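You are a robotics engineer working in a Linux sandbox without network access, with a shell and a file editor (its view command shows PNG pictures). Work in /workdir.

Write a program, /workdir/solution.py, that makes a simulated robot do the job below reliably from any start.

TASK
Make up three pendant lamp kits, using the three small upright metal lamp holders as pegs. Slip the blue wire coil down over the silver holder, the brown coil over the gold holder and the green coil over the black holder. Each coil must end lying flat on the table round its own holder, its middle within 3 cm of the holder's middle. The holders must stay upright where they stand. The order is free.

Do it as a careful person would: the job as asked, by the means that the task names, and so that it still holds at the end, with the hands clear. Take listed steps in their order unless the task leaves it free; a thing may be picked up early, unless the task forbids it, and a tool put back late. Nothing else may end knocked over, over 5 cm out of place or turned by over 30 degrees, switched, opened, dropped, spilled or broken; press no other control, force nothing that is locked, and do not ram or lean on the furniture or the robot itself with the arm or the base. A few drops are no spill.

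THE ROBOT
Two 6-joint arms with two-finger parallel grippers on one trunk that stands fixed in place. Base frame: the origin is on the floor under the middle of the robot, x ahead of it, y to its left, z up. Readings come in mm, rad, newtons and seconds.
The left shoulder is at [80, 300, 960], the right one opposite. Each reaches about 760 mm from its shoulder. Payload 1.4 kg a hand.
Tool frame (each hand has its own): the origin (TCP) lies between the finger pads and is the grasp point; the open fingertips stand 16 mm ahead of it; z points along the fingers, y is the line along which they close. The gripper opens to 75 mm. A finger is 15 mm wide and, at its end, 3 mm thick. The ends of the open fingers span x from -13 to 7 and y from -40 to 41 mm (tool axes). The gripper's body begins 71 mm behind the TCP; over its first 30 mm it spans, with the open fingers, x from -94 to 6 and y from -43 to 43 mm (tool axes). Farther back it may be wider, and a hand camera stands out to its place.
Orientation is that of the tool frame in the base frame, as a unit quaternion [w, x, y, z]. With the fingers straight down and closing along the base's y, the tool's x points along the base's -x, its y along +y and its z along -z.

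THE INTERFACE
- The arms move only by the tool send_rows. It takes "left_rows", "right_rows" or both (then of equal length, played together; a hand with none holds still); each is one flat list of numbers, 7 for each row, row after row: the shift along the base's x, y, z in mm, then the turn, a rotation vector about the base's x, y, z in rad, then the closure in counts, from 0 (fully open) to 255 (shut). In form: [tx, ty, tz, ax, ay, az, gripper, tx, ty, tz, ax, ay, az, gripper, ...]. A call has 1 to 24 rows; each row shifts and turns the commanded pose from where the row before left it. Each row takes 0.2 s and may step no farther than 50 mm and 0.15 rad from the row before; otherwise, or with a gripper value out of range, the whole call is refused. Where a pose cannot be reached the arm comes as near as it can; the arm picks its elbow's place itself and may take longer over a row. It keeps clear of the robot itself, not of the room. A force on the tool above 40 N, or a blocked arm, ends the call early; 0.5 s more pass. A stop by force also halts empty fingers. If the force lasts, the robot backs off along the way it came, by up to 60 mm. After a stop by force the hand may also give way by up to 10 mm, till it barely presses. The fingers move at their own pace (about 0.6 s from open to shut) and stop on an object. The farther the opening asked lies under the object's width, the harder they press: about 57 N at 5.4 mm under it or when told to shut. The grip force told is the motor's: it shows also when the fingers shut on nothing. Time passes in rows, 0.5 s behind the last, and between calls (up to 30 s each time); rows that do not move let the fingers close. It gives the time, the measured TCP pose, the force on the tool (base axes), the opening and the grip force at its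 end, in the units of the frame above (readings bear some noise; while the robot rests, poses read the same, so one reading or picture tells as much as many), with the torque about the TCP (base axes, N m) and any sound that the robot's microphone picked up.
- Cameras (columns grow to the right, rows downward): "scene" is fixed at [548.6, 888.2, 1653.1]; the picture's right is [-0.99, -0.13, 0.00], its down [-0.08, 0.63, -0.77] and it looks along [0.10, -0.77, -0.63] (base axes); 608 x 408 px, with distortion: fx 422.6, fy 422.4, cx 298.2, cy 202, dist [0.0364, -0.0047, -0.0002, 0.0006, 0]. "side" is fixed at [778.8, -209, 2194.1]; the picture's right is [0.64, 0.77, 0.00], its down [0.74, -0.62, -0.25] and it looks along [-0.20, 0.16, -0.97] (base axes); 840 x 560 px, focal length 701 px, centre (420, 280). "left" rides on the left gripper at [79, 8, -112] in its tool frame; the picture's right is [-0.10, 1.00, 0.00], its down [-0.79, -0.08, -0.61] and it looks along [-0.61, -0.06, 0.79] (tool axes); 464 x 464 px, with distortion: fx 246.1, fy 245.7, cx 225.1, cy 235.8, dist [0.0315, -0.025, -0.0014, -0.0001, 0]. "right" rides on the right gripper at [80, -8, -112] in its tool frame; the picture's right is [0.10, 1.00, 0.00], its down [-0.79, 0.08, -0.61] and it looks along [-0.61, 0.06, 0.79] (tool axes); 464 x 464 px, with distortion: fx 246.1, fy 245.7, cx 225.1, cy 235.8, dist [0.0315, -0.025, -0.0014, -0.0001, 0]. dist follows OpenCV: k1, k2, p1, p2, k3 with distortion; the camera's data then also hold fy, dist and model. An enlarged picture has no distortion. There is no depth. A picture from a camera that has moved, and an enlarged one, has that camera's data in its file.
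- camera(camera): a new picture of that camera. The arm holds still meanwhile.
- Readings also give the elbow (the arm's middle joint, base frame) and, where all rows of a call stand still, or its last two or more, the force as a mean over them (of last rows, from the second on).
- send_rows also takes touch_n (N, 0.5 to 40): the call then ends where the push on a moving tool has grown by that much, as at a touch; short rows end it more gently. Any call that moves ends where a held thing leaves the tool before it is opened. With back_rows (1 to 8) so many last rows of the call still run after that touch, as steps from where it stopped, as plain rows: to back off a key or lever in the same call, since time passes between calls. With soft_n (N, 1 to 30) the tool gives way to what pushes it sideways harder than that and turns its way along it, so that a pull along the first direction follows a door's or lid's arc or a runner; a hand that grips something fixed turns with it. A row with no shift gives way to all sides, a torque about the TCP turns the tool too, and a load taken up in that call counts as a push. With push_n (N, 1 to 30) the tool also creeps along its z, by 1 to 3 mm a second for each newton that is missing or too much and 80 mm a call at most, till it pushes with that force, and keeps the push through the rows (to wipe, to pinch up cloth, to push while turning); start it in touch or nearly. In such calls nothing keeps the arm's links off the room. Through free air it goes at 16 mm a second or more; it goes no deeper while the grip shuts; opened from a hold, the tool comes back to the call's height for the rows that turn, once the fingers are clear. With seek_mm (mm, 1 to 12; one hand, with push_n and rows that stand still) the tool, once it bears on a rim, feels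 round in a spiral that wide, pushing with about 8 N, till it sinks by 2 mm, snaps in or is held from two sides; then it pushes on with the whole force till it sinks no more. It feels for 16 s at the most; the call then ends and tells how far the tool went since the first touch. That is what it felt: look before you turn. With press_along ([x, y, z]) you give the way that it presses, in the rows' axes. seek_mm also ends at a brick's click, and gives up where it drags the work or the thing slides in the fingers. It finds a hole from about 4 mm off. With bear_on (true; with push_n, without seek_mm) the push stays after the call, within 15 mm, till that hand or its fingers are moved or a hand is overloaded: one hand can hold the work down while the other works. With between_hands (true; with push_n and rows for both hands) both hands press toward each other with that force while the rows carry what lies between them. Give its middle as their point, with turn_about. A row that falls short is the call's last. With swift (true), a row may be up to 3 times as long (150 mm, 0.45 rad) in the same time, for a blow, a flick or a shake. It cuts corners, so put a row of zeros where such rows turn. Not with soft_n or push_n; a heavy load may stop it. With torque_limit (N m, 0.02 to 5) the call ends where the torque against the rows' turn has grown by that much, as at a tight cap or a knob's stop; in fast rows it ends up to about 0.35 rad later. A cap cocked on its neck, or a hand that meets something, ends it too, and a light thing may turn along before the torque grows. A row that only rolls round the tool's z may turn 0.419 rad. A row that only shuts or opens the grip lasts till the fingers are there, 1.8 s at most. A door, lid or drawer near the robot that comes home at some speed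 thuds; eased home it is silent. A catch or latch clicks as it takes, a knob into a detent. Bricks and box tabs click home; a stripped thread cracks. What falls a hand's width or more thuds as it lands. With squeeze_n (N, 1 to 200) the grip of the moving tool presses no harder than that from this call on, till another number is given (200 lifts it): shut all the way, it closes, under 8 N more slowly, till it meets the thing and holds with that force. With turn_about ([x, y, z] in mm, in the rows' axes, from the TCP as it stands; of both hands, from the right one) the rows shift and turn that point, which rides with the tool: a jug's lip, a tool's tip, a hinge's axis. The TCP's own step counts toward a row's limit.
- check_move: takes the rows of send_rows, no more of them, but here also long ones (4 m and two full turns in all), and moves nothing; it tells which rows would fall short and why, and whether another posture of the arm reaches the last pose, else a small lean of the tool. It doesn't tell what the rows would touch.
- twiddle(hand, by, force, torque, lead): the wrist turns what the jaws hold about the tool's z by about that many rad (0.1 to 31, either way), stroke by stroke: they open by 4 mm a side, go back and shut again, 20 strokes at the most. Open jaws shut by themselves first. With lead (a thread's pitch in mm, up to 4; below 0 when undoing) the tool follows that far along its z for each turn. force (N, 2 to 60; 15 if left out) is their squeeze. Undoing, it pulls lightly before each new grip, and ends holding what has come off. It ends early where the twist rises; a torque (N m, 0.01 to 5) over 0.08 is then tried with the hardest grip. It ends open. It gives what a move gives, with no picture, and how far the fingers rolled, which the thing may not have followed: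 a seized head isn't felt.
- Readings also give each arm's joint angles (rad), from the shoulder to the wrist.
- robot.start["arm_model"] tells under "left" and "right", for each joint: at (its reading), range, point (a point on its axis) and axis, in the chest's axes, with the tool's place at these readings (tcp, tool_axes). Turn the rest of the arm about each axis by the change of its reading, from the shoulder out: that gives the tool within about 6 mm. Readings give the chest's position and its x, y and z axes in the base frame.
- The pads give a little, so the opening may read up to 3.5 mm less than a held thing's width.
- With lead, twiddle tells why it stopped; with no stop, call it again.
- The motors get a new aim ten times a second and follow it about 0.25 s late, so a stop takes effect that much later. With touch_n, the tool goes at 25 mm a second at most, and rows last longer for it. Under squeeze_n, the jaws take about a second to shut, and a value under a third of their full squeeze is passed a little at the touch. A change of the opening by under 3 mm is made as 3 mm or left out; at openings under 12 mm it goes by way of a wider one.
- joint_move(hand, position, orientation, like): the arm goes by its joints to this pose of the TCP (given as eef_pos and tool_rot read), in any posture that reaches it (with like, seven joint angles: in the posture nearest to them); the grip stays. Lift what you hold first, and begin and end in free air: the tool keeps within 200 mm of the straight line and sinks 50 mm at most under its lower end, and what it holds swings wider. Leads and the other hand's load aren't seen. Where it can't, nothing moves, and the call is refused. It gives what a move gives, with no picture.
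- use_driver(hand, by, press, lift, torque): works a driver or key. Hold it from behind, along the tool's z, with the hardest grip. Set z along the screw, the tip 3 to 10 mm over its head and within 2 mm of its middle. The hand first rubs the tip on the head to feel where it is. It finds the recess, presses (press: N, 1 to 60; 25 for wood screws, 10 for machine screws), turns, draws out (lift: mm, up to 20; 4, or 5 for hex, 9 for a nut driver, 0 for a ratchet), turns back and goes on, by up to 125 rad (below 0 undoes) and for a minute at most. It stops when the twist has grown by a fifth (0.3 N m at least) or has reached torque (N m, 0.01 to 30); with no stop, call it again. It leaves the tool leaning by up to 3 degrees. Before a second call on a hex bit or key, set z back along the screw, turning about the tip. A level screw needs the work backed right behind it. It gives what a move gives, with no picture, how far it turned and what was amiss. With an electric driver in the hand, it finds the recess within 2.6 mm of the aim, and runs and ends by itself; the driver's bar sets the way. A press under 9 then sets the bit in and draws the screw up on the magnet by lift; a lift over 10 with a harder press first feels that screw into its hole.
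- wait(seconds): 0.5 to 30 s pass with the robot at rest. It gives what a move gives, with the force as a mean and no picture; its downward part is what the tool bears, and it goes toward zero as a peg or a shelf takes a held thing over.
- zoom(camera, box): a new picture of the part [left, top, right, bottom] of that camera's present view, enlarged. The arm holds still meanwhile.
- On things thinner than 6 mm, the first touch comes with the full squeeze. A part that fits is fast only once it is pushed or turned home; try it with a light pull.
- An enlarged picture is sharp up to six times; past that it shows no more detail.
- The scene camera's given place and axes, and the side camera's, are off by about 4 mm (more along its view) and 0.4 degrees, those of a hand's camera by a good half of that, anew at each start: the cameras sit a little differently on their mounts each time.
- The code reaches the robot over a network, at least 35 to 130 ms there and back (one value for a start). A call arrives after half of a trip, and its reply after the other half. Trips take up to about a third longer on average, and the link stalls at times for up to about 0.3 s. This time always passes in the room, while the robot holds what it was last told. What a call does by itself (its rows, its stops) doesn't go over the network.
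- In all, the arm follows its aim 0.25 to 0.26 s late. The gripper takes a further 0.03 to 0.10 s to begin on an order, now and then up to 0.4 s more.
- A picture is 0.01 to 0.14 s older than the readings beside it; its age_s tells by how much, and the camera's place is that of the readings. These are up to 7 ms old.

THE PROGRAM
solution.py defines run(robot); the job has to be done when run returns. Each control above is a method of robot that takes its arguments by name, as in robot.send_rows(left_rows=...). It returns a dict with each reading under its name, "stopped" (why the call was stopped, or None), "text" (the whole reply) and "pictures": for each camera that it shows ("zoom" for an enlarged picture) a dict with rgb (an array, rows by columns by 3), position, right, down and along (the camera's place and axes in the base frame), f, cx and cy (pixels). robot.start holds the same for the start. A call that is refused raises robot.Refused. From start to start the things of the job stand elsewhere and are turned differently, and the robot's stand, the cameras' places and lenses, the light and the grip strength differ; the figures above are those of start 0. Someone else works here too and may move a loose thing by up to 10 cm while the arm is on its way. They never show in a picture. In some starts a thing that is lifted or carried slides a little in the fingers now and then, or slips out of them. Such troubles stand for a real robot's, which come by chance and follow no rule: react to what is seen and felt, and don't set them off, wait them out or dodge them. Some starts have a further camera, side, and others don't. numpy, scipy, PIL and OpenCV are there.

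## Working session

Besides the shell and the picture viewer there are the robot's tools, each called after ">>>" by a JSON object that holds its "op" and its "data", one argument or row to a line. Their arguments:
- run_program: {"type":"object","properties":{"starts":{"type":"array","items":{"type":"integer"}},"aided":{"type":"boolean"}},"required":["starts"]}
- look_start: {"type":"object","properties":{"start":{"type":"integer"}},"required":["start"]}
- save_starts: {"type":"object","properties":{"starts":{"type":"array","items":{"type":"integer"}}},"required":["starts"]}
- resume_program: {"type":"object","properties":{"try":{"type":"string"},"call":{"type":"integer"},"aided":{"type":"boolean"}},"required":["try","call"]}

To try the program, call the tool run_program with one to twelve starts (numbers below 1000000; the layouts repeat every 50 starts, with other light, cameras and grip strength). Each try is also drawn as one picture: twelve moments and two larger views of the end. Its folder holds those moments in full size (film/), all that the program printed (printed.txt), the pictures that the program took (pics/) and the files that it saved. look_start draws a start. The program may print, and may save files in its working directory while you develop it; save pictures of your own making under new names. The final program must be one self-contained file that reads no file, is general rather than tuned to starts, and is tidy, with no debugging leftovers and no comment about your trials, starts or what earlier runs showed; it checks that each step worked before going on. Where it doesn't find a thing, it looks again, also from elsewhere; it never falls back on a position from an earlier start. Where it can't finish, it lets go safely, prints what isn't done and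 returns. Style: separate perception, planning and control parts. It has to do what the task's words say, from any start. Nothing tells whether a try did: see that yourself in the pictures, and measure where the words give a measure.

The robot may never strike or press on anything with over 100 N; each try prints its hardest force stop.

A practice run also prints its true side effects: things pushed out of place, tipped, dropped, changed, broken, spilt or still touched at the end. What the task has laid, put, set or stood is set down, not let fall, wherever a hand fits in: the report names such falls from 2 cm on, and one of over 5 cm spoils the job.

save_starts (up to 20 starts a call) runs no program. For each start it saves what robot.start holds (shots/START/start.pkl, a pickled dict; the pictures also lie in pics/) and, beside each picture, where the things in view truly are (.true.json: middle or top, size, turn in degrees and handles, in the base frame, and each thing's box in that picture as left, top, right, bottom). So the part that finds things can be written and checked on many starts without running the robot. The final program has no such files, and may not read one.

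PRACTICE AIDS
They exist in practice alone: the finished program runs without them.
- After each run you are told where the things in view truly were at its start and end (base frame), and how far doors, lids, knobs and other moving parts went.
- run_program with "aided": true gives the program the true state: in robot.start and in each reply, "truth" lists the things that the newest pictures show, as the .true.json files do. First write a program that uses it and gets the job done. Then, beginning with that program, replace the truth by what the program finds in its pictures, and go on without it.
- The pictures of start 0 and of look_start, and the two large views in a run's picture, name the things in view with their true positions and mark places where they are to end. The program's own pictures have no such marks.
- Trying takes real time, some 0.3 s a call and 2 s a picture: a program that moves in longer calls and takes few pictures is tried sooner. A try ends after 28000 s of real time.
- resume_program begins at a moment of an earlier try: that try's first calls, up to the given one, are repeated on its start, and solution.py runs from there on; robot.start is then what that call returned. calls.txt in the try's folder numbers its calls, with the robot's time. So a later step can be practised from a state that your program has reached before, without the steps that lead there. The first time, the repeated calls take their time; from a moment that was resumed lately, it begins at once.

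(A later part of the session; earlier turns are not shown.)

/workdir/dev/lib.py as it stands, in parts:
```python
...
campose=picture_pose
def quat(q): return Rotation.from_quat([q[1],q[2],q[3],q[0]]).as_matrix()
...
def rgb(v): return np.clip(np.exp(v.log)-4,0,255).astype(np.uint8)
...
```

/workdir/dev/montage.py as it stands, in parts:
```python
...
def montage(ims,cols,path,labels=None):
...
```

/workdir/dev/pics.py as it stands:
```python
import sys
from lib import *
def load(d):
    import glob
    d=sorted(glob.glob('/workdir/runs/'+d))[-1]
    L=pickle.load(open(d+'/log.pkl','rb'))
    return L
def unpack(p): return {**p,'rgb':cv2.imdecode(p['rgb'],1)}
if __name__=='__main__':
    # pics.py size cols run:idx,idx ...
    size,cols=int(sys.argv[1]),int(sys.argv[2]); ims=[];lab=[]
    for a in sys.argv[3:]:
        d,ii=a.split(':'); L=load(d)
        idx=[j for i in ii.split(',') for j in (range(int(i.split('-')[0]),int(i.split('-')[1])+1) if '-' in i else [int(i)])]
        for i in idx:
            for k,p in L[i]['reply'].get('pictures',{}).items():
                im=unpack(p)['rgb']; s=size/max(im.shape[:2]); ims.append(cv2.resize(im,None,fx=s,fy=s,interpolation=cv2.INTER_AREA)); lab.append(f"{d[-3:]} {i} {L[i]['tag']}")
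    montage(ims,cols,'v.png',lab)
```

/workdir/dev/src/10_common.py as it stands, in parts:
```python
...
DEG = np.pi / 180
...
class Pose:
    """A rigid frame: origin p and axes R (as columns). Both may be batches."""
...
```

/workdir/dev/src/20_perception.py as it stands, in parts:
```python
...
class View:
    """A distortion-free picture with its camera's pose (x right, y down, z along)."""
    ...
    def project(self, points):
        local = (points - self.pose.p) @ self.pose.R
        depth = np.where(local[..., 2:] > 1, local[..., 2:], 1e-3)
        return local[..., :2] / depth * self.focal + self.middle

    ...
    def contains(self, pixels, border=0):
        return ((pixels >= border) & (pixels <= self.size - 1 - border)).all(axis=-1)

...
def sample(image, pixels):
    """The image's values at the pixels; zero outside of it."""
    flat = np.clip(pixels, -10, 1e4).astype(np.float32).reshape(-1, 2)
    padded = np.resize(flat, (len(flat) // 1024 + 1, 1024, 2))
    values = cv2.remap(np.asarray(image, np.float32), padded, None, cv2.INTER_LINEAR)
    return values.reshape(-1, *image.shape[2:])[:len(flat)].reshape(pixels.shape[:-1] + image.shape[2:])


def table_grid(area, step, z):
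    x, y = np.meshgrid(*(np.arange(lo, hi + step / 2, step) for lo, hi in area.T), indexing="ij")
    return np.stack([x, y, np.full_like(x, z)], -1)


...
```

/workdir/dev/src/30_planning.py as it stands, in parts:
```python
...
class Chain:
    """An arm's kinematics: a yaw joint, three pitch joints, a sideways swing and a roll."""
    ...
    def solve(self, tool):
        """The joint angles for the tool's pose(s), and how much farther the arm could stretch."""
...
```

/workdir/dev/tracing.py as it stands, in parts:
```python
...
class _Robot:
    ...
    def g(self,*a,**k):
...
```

View /workdir/dev/v.png

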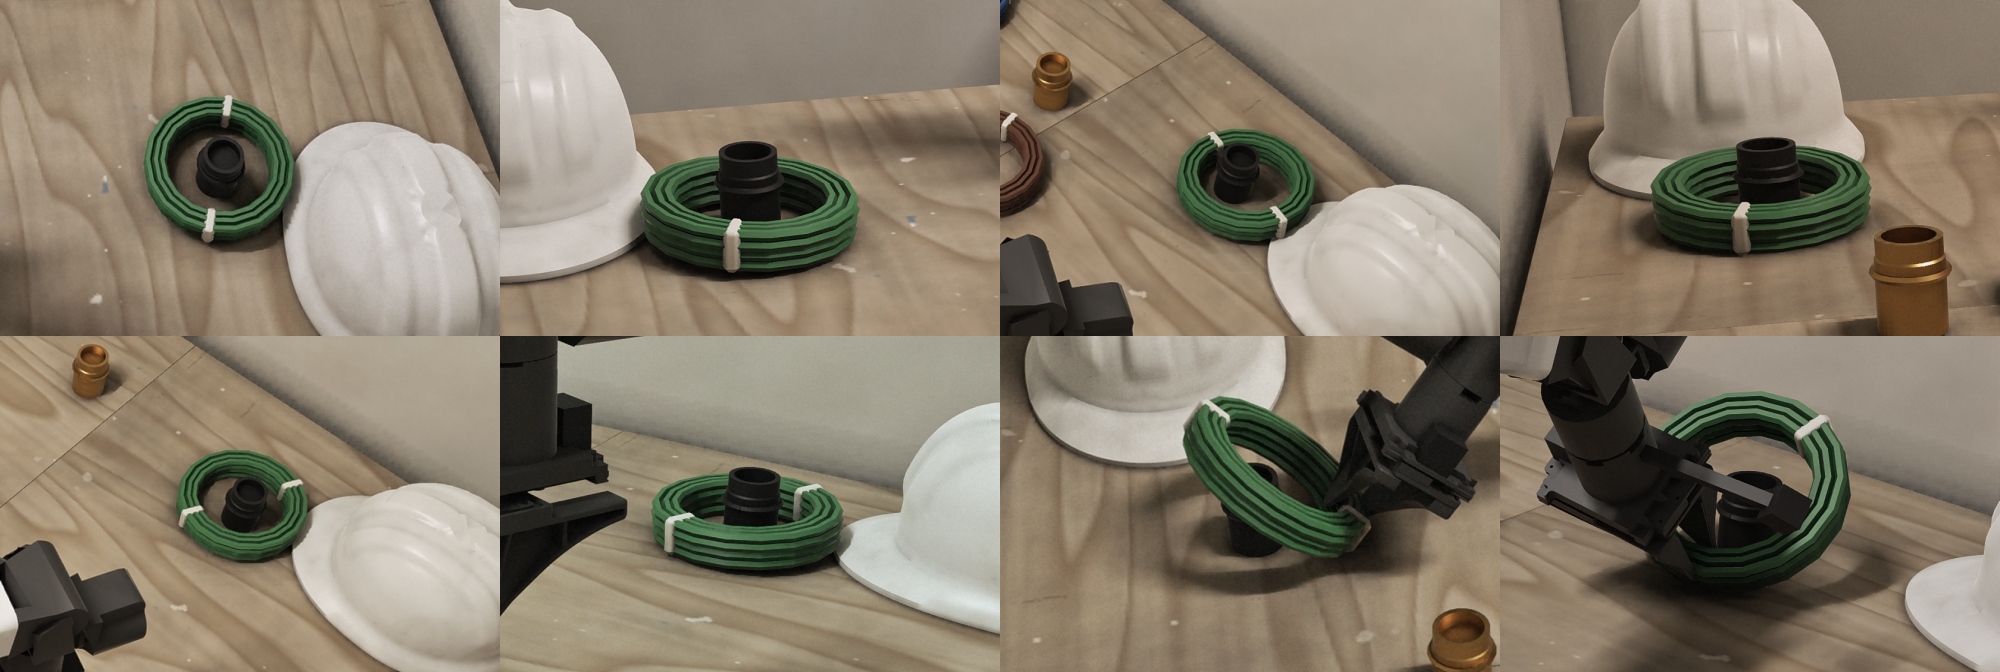

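```bash
cd /workdir/runs; cut -c1-200 007_start3/trace.txt | grep -B9 -A3 "STOP" | head -30; echo --13; grep -B18 "SETBACK" 007_start13/trace.txt | grep -v holder| cut -c1-200;  cd ../dev; python3 - <<'E'
from pics import *
ims=[]
for s,ii in((13,(110,113)),(19,(122,125))):
    L=load(f'007_start{s}')
    for i in ii:
        p=unpack(list(L[i]['reply']['pictures'].values())[0]); v=View(p,campose(p)); ims+=[rgb(v),np.dstack([v.paint[c] for c in('brown','green','blue')]).astype(np.uint8)*255]
montage(ims,4,'v.png')
for s,ii in((8,range(113,123)),(3,range(36,42))):
  L=load(f'007_start{s}')
  for i in ii:
    r=L[i]['reply']
    if 'right_joint angles' in r: print(s,i,L[i]['tag'],np.degrees(r['right_joint angles']),r['right_wrist_force'],r['right_finger_gap'],r['right_eef_pos'],np.round(Chain(L[0]['reply'],'right').solve(Pose(*L[i]['state']['hands']['right']['cmd']))[0]/DEG,1))
print(L[-1]['reply']['text'][:600])
E
```

```text
[ 35  38.5]       holder 840 black 0.70 [1.5 1. ]
[ 35  38.5] track ring [ 752.2 -272.4  968.5] tilt 40 h 29 err [7.2 0.6 0.5] dt 0 holder [ 775.3 -269.1] RELERR [-1.1 -1.4] shift [ 4.6 -0.5 -2.8] skew [-3.4  0.3 -0.1] grip [14.2 -0.  27.9] -0.0 gap 
[ 36  41.6]     lower 6 off [1.2 1.2 3.7] lag [ 0.1  0.2 -1.1  0.9 -0.2 -0. ] trim [-0.   2.2 -0.   0.5  0.2 -0.2]
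[ 37  43.0]     lower 4 off [1.6 1.1 1.8] lag [ 0.1  0.5 -1.3  1.  -0.1 -0.7] trim [-0.   2.2 -0.   0.5  0.2 -0.2]
[ 38  43.0]       fit [221] sup 0.83 mis 12 [ 0.1 -0.1 -0.1] 0.3
[ 40  43.0]       fit [222, 206] sup 0.83 mis 24 [0.4 0.1 2.8] 0.4
[ 40  43.0]       holder 608 None
[ 40  43.0]       holder 840 silver 0.53 [ 0.  -1.5]
[ 40  43.0] track* ring [ 754.2 -271.3  941.9] tilt 40 h 2 err [8.2 0.7 0.9] dt 0 holder [ 775.3 -270.6] RELERR [-0.2  0.2] shift [ 5.2 -0.3 -0.2] skew [-3.4 -0.1 -0.2] grip [14.2  0.  28.1] -0.0 gap 
[ 41  46.5] STOP/SOUND stopped in row 5 (right hand): the force on the tool passed its limit at 40 N (the readings are from after the stop); the commanded pose is now the measured one []
[ 41  46.5] let_go SETBACK the right arm stopped: stopped in row 5 (right hand): the force on the tool passed its limit at 40 N (the readings are from after the stop); the commanded pose is now the me
[ 41  46.5] run SETBACK the right arm stopped: stopped in row 5 (right hand): the force on the tool passed its limit at 40 N (the readings are from after the stop); the commanded pose is now the measu
[ 41  46.5] Traceback (most recent call last):
--13
[100 131.1]       fit [235, 209] sup 0.96 mis 27 [-3.3 -1.3  1. ] 0.0
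[100 131.1] PICK brown right cost 1.0 heading 20 side 1 lean 0
[102 139.4]     transit 21 off [-3.7 -3.7  0.2] lag [-0.4 -0.9  1.   0.   0.1 -0.5] trim [0. 0. 0. 0. 0. 0.]
[103 139.4]       fit [211] sup 1.00 mis 11 [-1.6 -2.6  1.6] 3.1
[105 139.4]       fit [179, 221] sup 0.83 mis 32 [ 9.6 13.8  0.1] 0.1
[106 143.0]     take 1 off [ 0.6 -2.5 -1.9] lag [-0.3  0.4 -0.1  0.3 -0.4 -0.4] trim [0. 0. 0. 0. 0. 0.]
[107 143.7]     take 1 off [-0.2 -0.8  0. ] lag [-0.1  0.1 -0.1  0.2 -0.1 -0.2] trim [ 0.2 -0.3  0.1 -0.2  0.3  0.3]
[108 145.7]     take 7 off [1.4 0.3 5.7] lag [ 0.  -0.9 -0.3  0.3 -0.1  0.1] trim [ 0.2 -0.3  0.1 -0.2  0.3  0.3]
[109 146.5]     take 1 off [-0.4  0.3  1.3] lag [ 0.  -0.5  0.3 -0.2  0.1  0.2] trim [ 0.2  0.4  0.3 -0.4  0.4  0.3]
[110 146.5]       fit [249] sup 0.79 mis 8 [ 1.3  0.3 -0.4] 0.9
[112 150.0]     lift 6 off [0.5 0.4 0.6] lag [ 0.   0.1 -0.2  0.1 -0.   0.2] trim [0. 0. 0. 0. 0. 0.]
[113 150.0]       fit [201] sup 0.38 mis 22 [-26.2 -13.5  28. ] 13.5
[115 150.0]       fit [197, 184] sup 0.71 mis 45 [ 26.    6.3 -26.8] 14.6
8 114 hook_on [ 25.38  62.91   0.    35.52  24.81  86.69 -62.68] [-12.7, -6.5, -6.6] 22.9 [702.9, -27.0, 955.1] [ 25.5 -27.8  18.4  34.5   2.3 -63.7]
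8 115 hook_on [ 25.5   64.57   0.    32.89  27.67  86.8  -62.62] [-14.9, -8.4, -6.6] 22.9 [700.8, -27.7, 944.6] [ 25.6 -27.   17.4  36.    2.  -63.5]
8 116 hook_on [ 25.38  65.2    0.    33.52  27.1   86.69 -62.28] [13.2, 4.7, -4.1] 22.9 [700.5, -27.8, 934.6] [ 25.6 -27.7  18.5  35.2   1.9 -63.2]
8 117 hook_on [ 25.61  65.09   0.    34.78  29.39  86.57 -61.71] [-3.3, -1.8, 1.3] 22.9 [690.8, -30.1, 918.9] [ 25.7 -28.8  19.   34.8   1.6 -63.3]
8 118 let_go [ 25.5   64.97   0.    33.58  28.48  86.97 -61.88] [-1.8, -0.8, 0.4] 41.8 [696.6, -29.0, 932.2] [ 25.6 -24.8  20.7  43.4   3.4 -61.7]
8 119 let_go [ 25.5   65.09   0.    34.49  26.99  86.97 -61.88] [8.1, 3.6, 0.9] 44.8 [698.6, -28.3, 928.6] [ 25.6 -24.8  20.7  43.4   3.4 -61.7]
8 120 let_go [ 25.38  54.6    0.    40.22  28.82  87.2  -62.4 ] [0.2, 1.1, -1.8] 44.8 [682.9, -38.8, 1000.8] [ 25.4 -36.7  28.   45.3   3.  -61.9]
8 121 transit [-16.5    1.89   0.    87.2   79.3   90.01  -8.88] [6.8, -2.2, 3.5] 44.8 [325.1, -385.5, 1043.3] [-27.6 -98.4  87.5  99.1   4.1  -2.4]
8 122 transit [-23.09  -6.99   0.    95.91  87.72  89.9    0.8 ] [2.8, 0.3, 3.4] 44.8 [246.1, -378.5, 1044.2] [-27.6 -98.4  87.5  99.1   4.1  -2.4]
3 36 lower [  3.09  51.22   0.    57.81  30.83  80.67 -84.91] [-13.1, -1.0, -4.0] 22.0 [692.2, -282.0, 913.1] [  3.  -39.9  42.9  38.9   9.5 -85.8]
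3 37 lower [  3.09  51.39   0.    57.7   30.83  80.67 -85.49] [-0.7, -0.7, 3.4] 22.0 [692.6, -282.1, 911.2] [  3.  -37.6  44.4  42.2   9.7 -85.3]
3 41 let_go [  3.21  51.11   0.    57.7   31.11  80.62 -85.49] [4.0, 0.3, 1.5] 32.1 [691.8, -281.3, 913.4] [  3.  -37.6  44.4  42.2   9.7 -85.3]
time: 46.5
left_eef_pos: [243.1, 384.6, 1008.0]
left_tool_rot: [0.001, -0.213, 0.977, 0.001]
left_wrist_force: [0.3, -0.4, -0.1]
left_mean force: [0.99, 0.54, 0.19]
left_ft_torque: [0.0, 0.0, 0.0]
left_finger_gap: 75.0
left_grasp_force: 0.1
left_joint angles: [-0.431, -0.096, 0.0, 1.805, 1.431, 1.573, -0.002]
left_elbow: [55.0, 297.9, 1223.0]
right_eef_pos: [691.8, -281.3, 913.4]
right_tool_rot: [-0.308, 0.674, -0.651, 0.167]
right_wrist_force: [4.0, 0.3, 1.5]
right_mean force: [-0.31, 0.12, 0.71]
right_ft_torque: [0.0, 0.05, 0.0]
right_finger_gap: 32.1
right_grasp_force: 0.0
right_joint angle
```

View /workdir/dev/v.png

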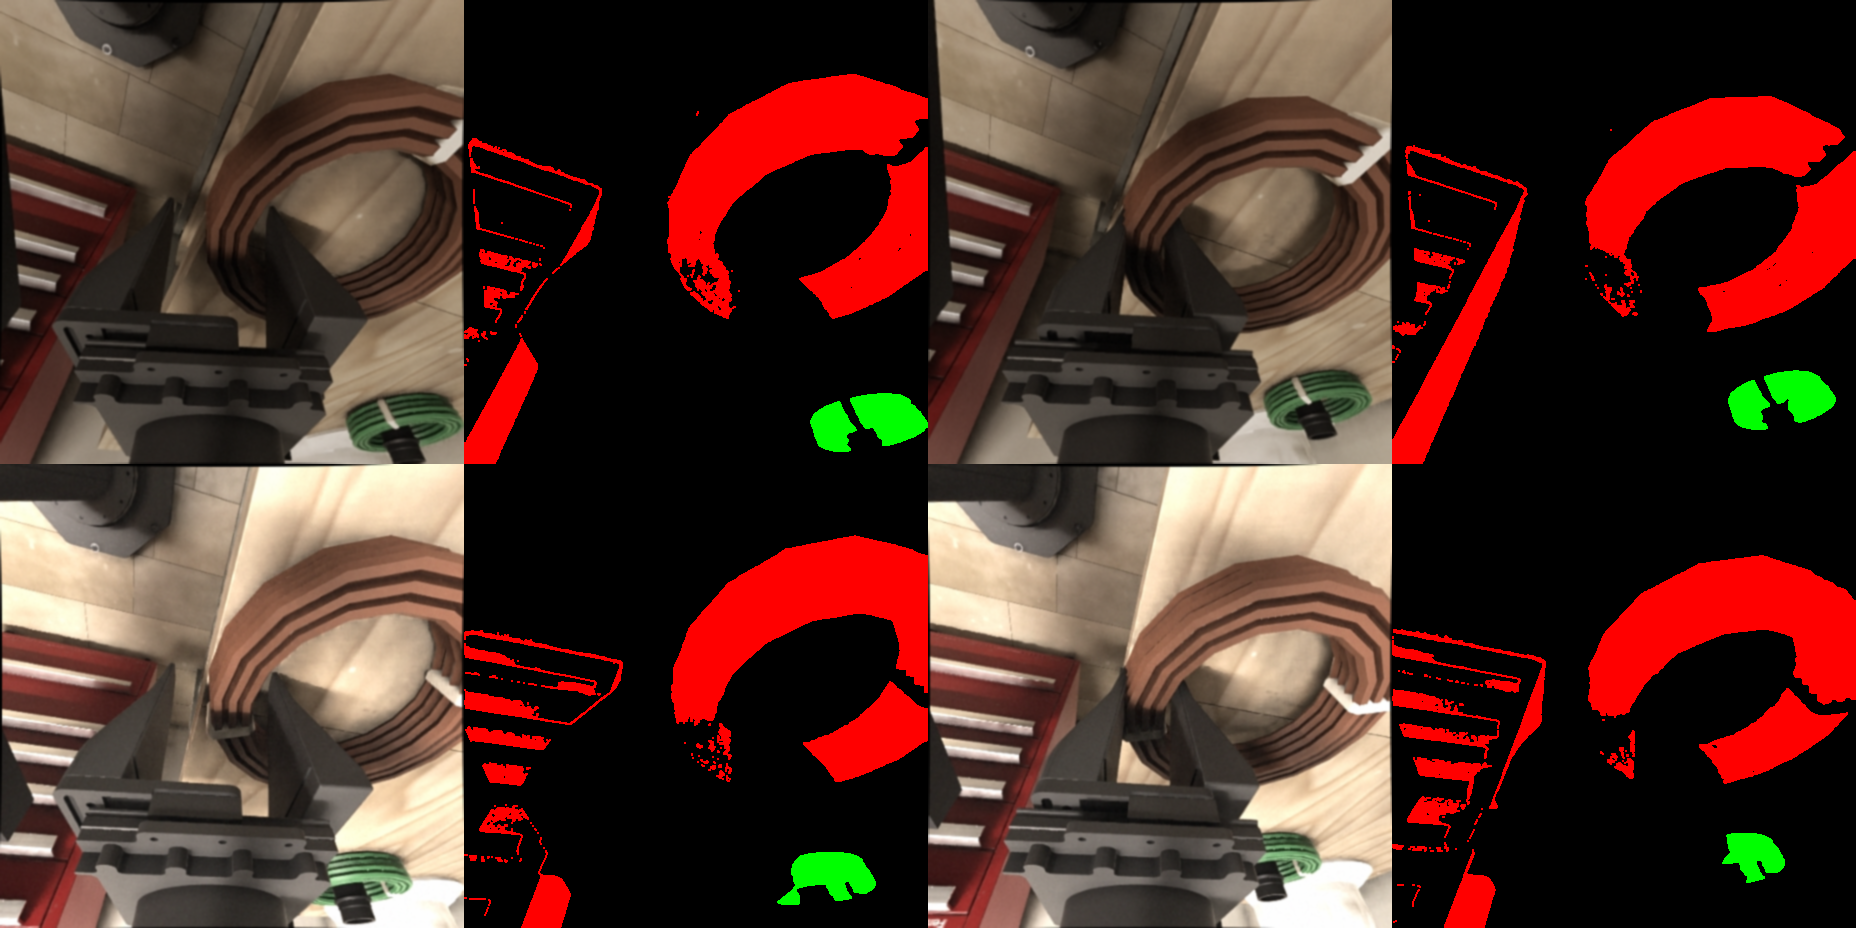

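```bash
cd /workdir/dev; python3 - <<'E'
from pics import *
L=load('007_start8'); ch=Chain(L[0]['reply'],'right')
for i in range(103,123):
    r=L[i]['reply']
    if L[i]['call']=='send_rows':
        c=Pose(*L[i]['state']['hands']['right']['cmd']); rd=Pose(np.array(r['right_eef_pos']),quat(r['right_tool_rot']))
        print(i,r['time'],len(L[i]['kw']['right_rows'])//7,c.p,rd.p-c.p,(ch.solve(rd)[0]-ch.solve(c)[0])/DEG,ch.solve(c)[1].round(1),[l for l in r['text'].split('\n') if not l.startswith(('left','right','time','chest'))][:2])
import glob
mx=[]
for d in sorted(glob.glob('../runs/00[67]_*')):
    L=load(d.split('/')[-1]); m=(0,)
    for i,e in enumerate(L):
        if e['call']=='send_rows' and e['tag'] in('approach','hook_on'):
            n=list(e['kw'])[0][:-5]; c=Pose(*e['state']['hands'][n]['cmd']); m=max(m,(round(np.linalg.norm(e['reply'][n+'_eef_pos']-c.p)),i,round(Chain(L[0]['reply'],n).solve(c)[1])))
    print(d[-3:],m,end='; ')
E
cd ../runs; for d in 00[67]_*; do echo -n "$d: "; grep "PICK\|track" $d/trace.txt | sed -e 's/.*PICK \(..\).*lean \(.*\)/| \1 th\2/' -e 's/.*grip \[ *\([-0-9.]*\) *[-0-9.]* *\([-0-9.]*\) *\].*gap \(.*\)/\2/' | tr '\n' ' '; echo; done
```

```text
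103 132.2 1 [487.7    4.16 956.8 ] [-10.3   -5.96 -18.6 ] [-0.03  1.58  0.31  2.47  0.14  0.75] 37.8 []
104 132.9 1 [485.62   3.11 949.78] [-12.22  -7.91 -20.98] [-0.11  1.31  1.28  2.17  0.19  0.65] 38.6 []
108 138.5 18 [675.11 -44.39 998.42] [-20.01  -8.61 -48.02] [-0.07  0.93  1.92  6.24 -0.12  1.59] 50.7 []
109 139.3 1 [678.96 -43.28 993.92] [-20.16  -8.12 -54.22] [-0.01  1.48  2.02  6.07 -0.13  1.35] 49.3 []
110 140.1 1 [679.48 -43.62 997.99] [-19.98  -5.58 -54.09] [ 0.22  1.6   1.81  6.05 -0.25  1.33] 48.9 []
114 143.8 9 [ 717.53  -22.4  1003.87] [-14.63  -4.6  -48.77] [-0.12  0.67  3.22  4.13  1.11  1.06] 6.6 []
115 144.6 1 [716.28 -22.81 997.5 ] [-15.48  -4.89 -52.9 ] [-0.13  1.7   1.63  5.53  1.2   0.85] 5.9 []
116 145.4 1 [ 716.02  -23.   1000.07] [-15.52  -4.8  -65.47] [-0.19  2.92  1.24  5.8   1.47  1.  ] 6.7 []
117 146.7 1 [ 715.26  -23.46 1010.77] [-24.46  -6.64 -91.87] [-0.11  4.05  1.71  8.66  1.82  1.57] 7.1 ['stops so far: 1', 'stopped in row 1 (right hand): the arm was blocked; the commanded pose is now the measured one']
118 152.1 24 [690.8 -30.1 918.9] [ 5.8  1.1 13.3] [ 0.   -0.28 -0.79 -1.28 -0.51 -0.07] 8.4 ['stops so far: 1']
119 153.3 3 [690.8 -30.1 918.9] [7.8 1.8 9.7] [ 0.01  0.05 -0.28 -2.54 -0.62 -0.1 ] 8.4 ['stops so far: 1']
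120 155.3 7 [672.1  -42.8  994.82] [10.8   4.    5.98] [-0.04  1.47 -1.92 -2.39 -0.16 -0.38] 15.3 ['stops so far: 1']
121 160.7 24 [ 235.59 -380.23 1027.67] [89.51 -5.27 15.63] [ 11.07  10.4  -14.07  -5.97  -4.07  -6.54] 143.2 ['stops so far: 1']
122 162.1 4 [ 235.59 -380.23 1027.67] [10.51  1.73 16.53] [ 4.41  1.48 -5.39  2.42 -4.    3.21] 143.2 ['stops so far: 1']
rt0 (44, 105, 29); t18 (92, 116, 48); rt1 (56, 112, 80); t10 (47, 104, 28); t13 (61, 139, 59); t19 (44, 61, 123); rt2 (71, 114, 11); rt3 (51, 25, 60); rt5 (44, 118, 83); rt6 (55, 122, 64); rt8 (95, 117, 7); 006_start0: | gr th8 15.9 17.7 18.3 18. | br th0 13.4 13. 16.7 15.8 | bl th24 15.7 17.2 16.6 16.1 
006_start18: | gr th0 18.4 22.4 22. 22.7 | bl th8 17.6 16.4 16.2 15.4 | br th24 14.3 
007_start1: | gr th0 18.1 19.3 17.8 17.5 | bl th8 15.1 15.5 14.4 14.5 | br th40 18.1 17.8 18. 18.4 
007_start10: | bl th0 19.6 20.8 20.4 19.6 | gr th0 15.9 15.8 15.4 15.3 | br th16 12.1 14.5 13.6 14.5 
007_start13: | gr th0 19.4 18.9 19.1 19. | bl th0 12.1 13. 14. 14.7 | br th0 -13.1 | br th16 21.4 21. 21.4 20.9 
007_start19: | bl th0 14.4 16. 14.9 14.6 | gr th8 16.1 17.2 17.2 17.8 | br th0 -20.4 
007_start2: | bl th0 20.1 21.5 21.2 20.7 | gr th0 15.7 19.3 18.9 18.6 | br th16 15. 15.6 14.5 15.3 15.9 
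007_start3: | gr th0 18.6 27.7 27.9 28.1 
007_start5: | bl th0 13.5 14.7 14.1 14. | gr th0 16.8 18.1 17.6 17.1 | br th16 13. 13.1 14.7 13.2 
007_start6: | bl th0 16.5 20.3 20.6 20.7 | gr th0 17.9 15.9 16.1 14.9 | br th24 12.2 13.6 14.6 14.2 14.1 
007_start8: | gr th0 19.2 19.1 19.8 18.6 | bl th16 16.2 15.5 16.3 17. | br th24 15.8 15.7 
```

```bash
cd /workdir/dev; cat > t8.py <<'E'
from pics import *
import glob
ims=[]
area=np.array([[360.,-640],[960,460]]); g=table_grid(area,3,883)
for d in sorted(glob.glob('../runs/00[67]_*'))[:10]:
    L=load(d.split('/')[-1]); cams=[e['state']['cams'] for e in L if e['state']][-1]
    Z=[e for e in L if e['tag']=='survey']
    row=[]
    for n,zz in(('scene',Z[:3]),('side',Z[3:])):
        Y=np.full(g.shape[:2],-1.)
        for e in zz:
            v=View(unpack(e['reply']['pictures']['zoom']),Pose(*cams[n])); uv=v.project(g); t=sample(cv2.GaussianBlur(v.tint,(0,0),1),uv)
            Y=np.where(v.contains(uv,2),t[...,1]+t[...,0],Y)
        im=cv2.applyColorMap(np.clip((Y+.3)/.4*255,0,255).astype(np.uint8),cv2.COLORMAP_JET)[...,::-1].copy()
        hat=[o for e in L for o in e['reply'].get('truth',[]) if 'hat' in o['name']]
        if hat:
            c=hat[0]['centre']; cv2.ellipse(im,(int((c[1]+640)/3),int((c[0]-360)/3)),(48,37),0,0,360,(255,255,255),1)
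        ims.append(im[::-1,::-1])
montage(ims,4,'v.png')
E
python3 t8.py; python3 - <<'E'
import sys; sys.path.insert(0,'/workdir/dev')
from pics import *
L=load('007_start2')
for i in range(108,120):
    r=L[i]['reply']
    if L[i]['call']=='send_rows':
        n=list(L[i]['kw'])[0][:-5]; ch=Chain(L[0]['reply'],n)
        c=Pose(*L[i]['state']['hands'][n]['cmd']); rd=Pose(np.array(r[n+'_eef_pos']),quat(r[n+'_tool_rot']))
        print(i,r['time'],len(L[i]['kw'][n+'_rows'])//7,c.p,rd.p-c.p,(ch.solve(rd)[0]-ch.solve(c)[0])/DEG,ch.solve(c)[1].round(1),r[n+'_wrist_force'])
E
```

```text
108 135.2 1 [685.37 -12.22 986.48] [-18.57  -5.98 -48.48] [ 0.28  1.5   2.09  4.86 -0.36  1.24] 4.7 [8.2, 4.0, -2.1]
109 135.9 1 [685.58 -11.97 991.36] [-18.58  -5.93 -48.36] [ 0.25  1.66  1.59  5.41 -0.23  0.85] 4.8 [4.5, 2.7, -3.4]
113 138.3 2 [690.48  -8.35 991.76] [-17.98  -5.45 -62.06] [ 0.33  3.47  0.04  6.46 -0.55  0.94] 9.2 [14.4, 6.6, -2.2]
114 139.1 1 [ 689.6    -9.17 1002.06] [-18.5   -6.43 -67.76] [ 0.24  3.3   1.15  6.15 -0.43  0.9 ] 10.7 [14.9, 6.5, -2.7]
115 139.8 1 [ 690.08   -8.41 1008.66] [-18.68  -6.39 -67.16] [ 0.26  2.92  1.65  6.09 -0.48  0.72] 10.2 [12.3, 5.3, -4.3]
119 142.7 5 [689.04  -8.28 979.16] [-17.94  -7.12 -61.86] [0.05 2.81 1.45 5.32 0.05 0.66] 20.0 [10.3, 4.6, -2.7]
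```

View /workdir/dev/v.png

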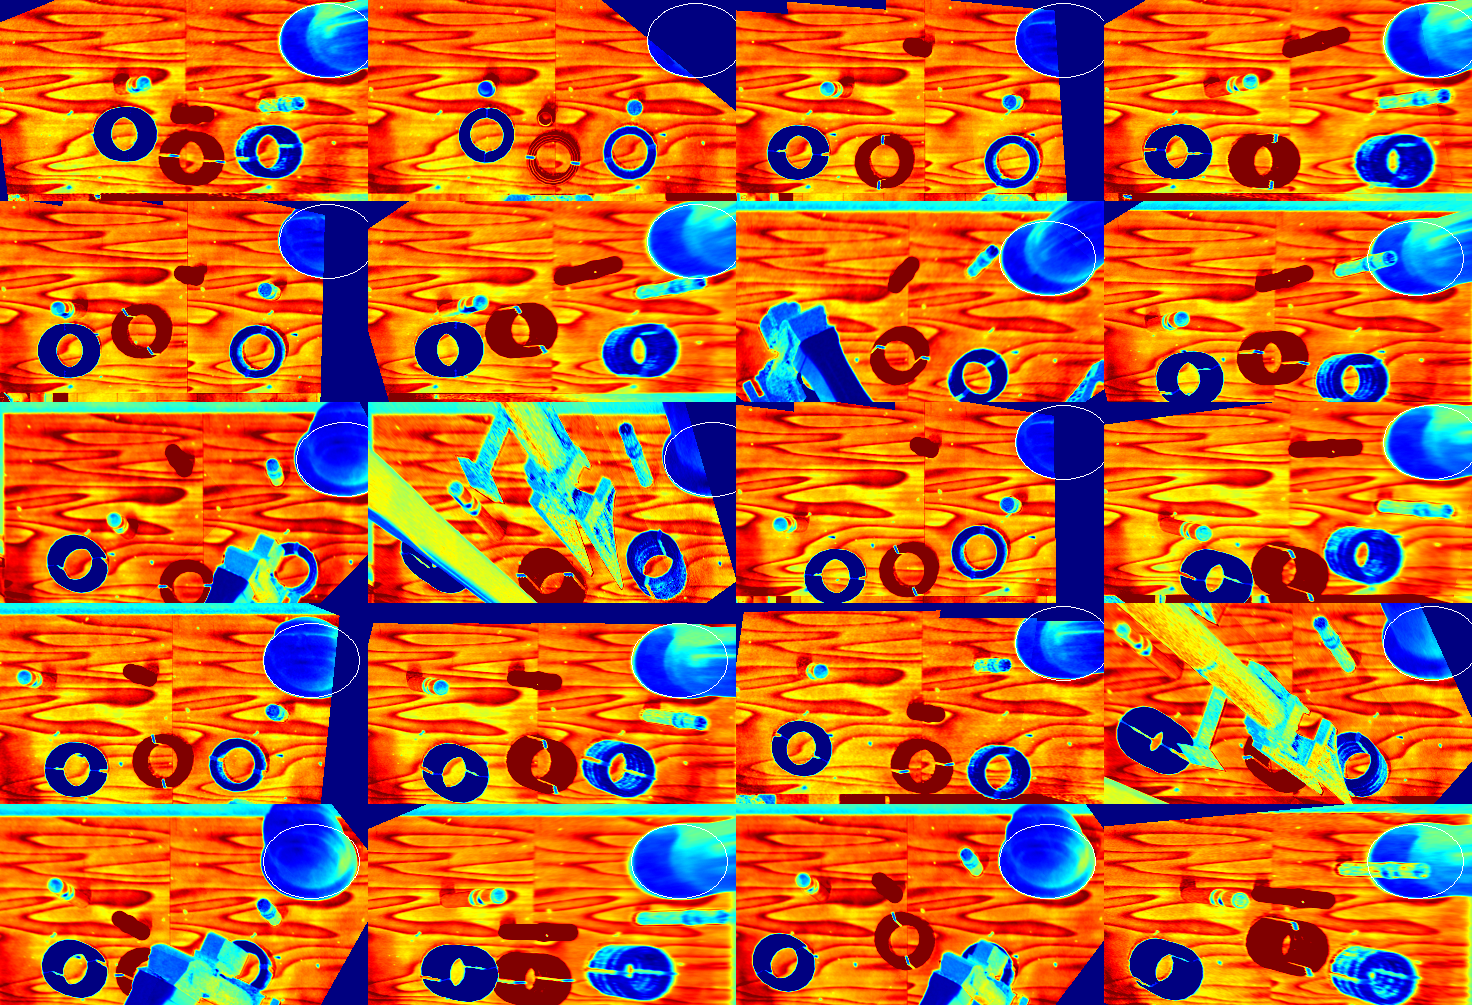

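```bash
cd /workdir; ls; ls dev dev/src; wc -l dev/src/*.py; cat dev/build.sh; cat dev/src/10_common.py
```

```text
dev
pics
runs
shots
solution.py
start0
dev:
base.py
build.sh
cam.py
col.py
data.py
geo.py
kin.py
kin2.py
layouts.pkl
lib.py
m1.png
m2.png
m3.png
montage.py
ov.py
p1.py
p2.py
p3.py
pics.py
reach.py
show.py
src
t1.py
t2.py
t3.py
t4.py
t5.py
t6.py
t7.py
t8.py
tracing.py
truth.py
v.png
v2.png
z1.png

dev/src:
10_common.py
20_perception.py
30_planning.py
40_control.py
50_job.py
  201 dev/src/10_common.py
  363 dev/src/20_perception.py
  329 dev/src/30_planning.py
   96 dev/src/40_control.py
  222 dev/src/50_job.py
 1211 total
#!/bin/bash
# build.sh [dev [hidden cameras]] : concatenates the sources into solution.py
cd /workdir/dev
cat src/*.py > ../solution.py
if [ "$1" = dev ]; then echo "HIDE='$2'.split()" >> ../solution.py; cat tracing.py >> ../solution.py; [ -n "$3" ] && cat $3 >> ../solution.py; fi
python3 -c "import ast;ast.parse(open('../solution.py').read())" && wc -l ../solution.py
"""Slip three wire coils over three lamp holders.

A coil is gripped by its wall, carried with its far side raised, hooked over
its holder and set on its near edge. Easing the fingers apart then lowers it
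flat. Lengths are in mm and angles in rad, in the base frame unless noted.

Parts: geometry, perception, planning, control, the job.
"""
from dataclasses import dataclass, replace

import cv2
import numpy as np
from scipy import ndimage
from scipy.optimize import least_squares
from scipy.spatial.transform import Rotation

# =============================================================================
# Geometry
# =============================================================================

KITS = {"blue": "silver", "brown": "gold", "green": "black"}
TOLERANCE = 30.0         # how far a coil's middle may end from its holder's

TABLE_Z = 880.0
WORK_AREA = np.array([[300.0, -620.0], [920.0, 520.0]])

COIL_MID = 65.0          # radius of the middle of the wall
COIL_WALL = 13.0         # half the width of the wall
COIL_HALF = 14.5         # half the height
COIL_CORNER = 5.0        # rounding of the wall's section
COIL_OUTER = COIL_MID + COIL_WALL

HOLDER_RADIUS = 22.0
HOLDER_HEIGHT = 62.0

UP = np.array([0.0, 0.0, 1.0])
DEG = np.pi / 180


def unit(v):
    return v / np.linalg.norm(v, axis=-1, keepdims=True)


def dot(a, b):
    return np.sum(a * b, axis=-1)


def level(azimuth):
    """Horizontal unit vector(s) at the given azimuth."""
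    return np.stack([np.cos(azimuth), np.sin(azimuth), np.zeros_like(azimuth)], -1)


def turn(rotvec):
    return Rotation.from_rotvec(rotvec).as_matrix()


def rotvec(matrix):
    return Rotation.from_matrix(matrix).as_rotvec()


def angle_between(a, b):
    return np.arctan2(np.linalg.norm(np.cross(a, b)), a @ b)


def ground_distance(a, b):
    return float(np.linalg.norm(a[:2] - b[:2]))


def azimuth_of(v):
    return np.arctan2(v[..., 1], v[..., 0])


def wrap(angle):
    return (angle + np.pi) % (2 * np.pi) - np.pi


@dataclass(frozen=True)
class Pose:
    """A rigid frame: origin p and axes R (as columns). Both may be batches."""
    p: np.ndarray
    R: np.ndarray

    def __matmul__(self, other):
        return Pose(self.point(other.p), self.R @ other.R)

    def __getitem__(self, index):
        return Pose(self.p[index], self.R[index])

    def point(self, local):
        return self.p + (self.R @ np.asarray(local, float)[..., None])[..., 0]

    def points(self, local):
        """The (n, 3) local points, placed by each pose of the batch."""
        return self.p[..., None, :] + local @ np.swapaxes(self.R, -1, -2)

    def inverse(self):
        back = np.swapaxes(self.R, -1, -2)
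        return Pose(-(back @ self.p[..., None])[..., 0], back)

    def shifted(self, offset):
        return Pose(self.p + offset, self.R)

    @staticmethod
    def from_axes(p, x, y):
        p, x, y = np.broadcast_arrays(p, x, y)
        return Pose(p, np.stack([x, y, np.cross(x, y)], -1))

    @staticmethod
    def stack(poses):
        return Pose(np.array([pose.p for pose in poses]), np.array([pose.R for pose in poses]))


def interpolate(waypoints, step, turn_step):
    """Poses along straight legs through the waypoints, without the first one."""
    poses = []
    for a, b in zip(waypoints, waypoints[1:]):
        shift, swing = b.p - a.p, rotvec(b.R @ a.R.T)
        count = int(max(np.linalg.norm(shift) / step, np.linalg.norm(swing) / turn_step)) + 1
        poses += [Pose(a.p + shift * k / count, turn(swing * k / count) @ a.R) for k in range(1, count + 1)]
    return poses


@dataclass(frozen=True)
class Ring:
    """Where a coil is: its middle and its axis."""
    centre: np.ndarray
    normal: np.ndarray

    @staticmethod
    def lying(xy):
        return Ring(np.array([xy[0], xy[1], TABLE_Z + COIL_HALF]), UP)

    @property
    def tilt(self):
        return angle_between(self.normal, UP)

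    @property
    def height(self):
        """How far its lowest point is above the table."""
        drop = ((COIL_OUTER - COIL_CORNER) * np.sin(self.tilt)
                + (COIL_HALF - COIL_CORNER) * abs(np.cos(self.tilt)) + COIL_CORNER)
        return self.centre[2] - drop - TABLE_Z

    def at_height(self, height):
        return Ring(self.centre + (height - self.height) * UP, self.normal)

    def motion_to(self, other):
        """The least rigid motion that lays this ring on the other."""
        axis = np.cross(self.normal, other.normal) + 1e-12
        R = turn(unit(axis) * angle_between(self.normal, other.normal))
        return Pose(other.centre - R @ self.centre, R)

    def moved(self, pose):
        return Ring(pose.point(self.centre), pose.R @ self.normal)

    def distance(self, points):
        """Signed distance of points from the coil's surface."""
        offset = points - self.centre
        height = offset @ self.normal
        radius = np.sqrt(np.maximum(dot(offset, offset) - height ** 2, 0))
        return box_distance(np.abs(radius - COIL_MID) - COIL_WALL + COIL_CORNER,
                            np.abs(height) - COIL_HALF + COIL_CORNER) - COIL_CORNER

    def wall_points(self, count):
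        """Points round the middle of the wall."""
        across = unit(np.cross(self.normal, np.eye(3)[np.argmin(np.abs(self.normal))]))
        axes = np.array([across, np.cross(self.normal, across), self.normal])
        return self.centre + COIL_MID * level(np.arange(count) * 2 * np.pi / count) @ axes


def box_distance(a, b):
    """Signed distance from a rectangle, given the excess over its two half sizes."""
    return np.hypot(np.maximum(a, 0), np.maximum(b, 0)) + np.minimum(np.maximum(a, b), 0)


def holder_distance(foot, points):
    """Signed distance of points from the holder that stands at foot."""
    offset = points - foot
    return box_distance(np.hypot(offset[..., 0], offset[..., 1]) - HOLDER_RADIUS,
                        offset[..., 2] - HOLDER_HEIGHT)


class World:
    """What is known of the table: each coil's ring and the foot of its holder, by the coil's colour."""

    def __init__(self):
        self.coils = {}
        self.holders = {}

    def knows(self, colour):
        return colour in self.coils and colour in self.holders

    def is_seated(self, colour):
        return (self.knows(colour) and self.coils[colour].tilt == 0
                and ground_distance(self.coils[colour].centre, self.holders[colour]) < TOLERANCE)

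    def clearance(self, points, but_coil=None, but_holder=None):
        """Distance of the points from the nearest coil or holder."""
        distances = [ring.distance(points) for colour, ring in self.coils.items() if colour != but_coil]
        distances += [holder_distance(foot, points) for colour, foot in self.holders.items() if colour != but_holder]
        return np.min([np.full(points.shape[:-1], np.inf), *distances], axis=0)
```

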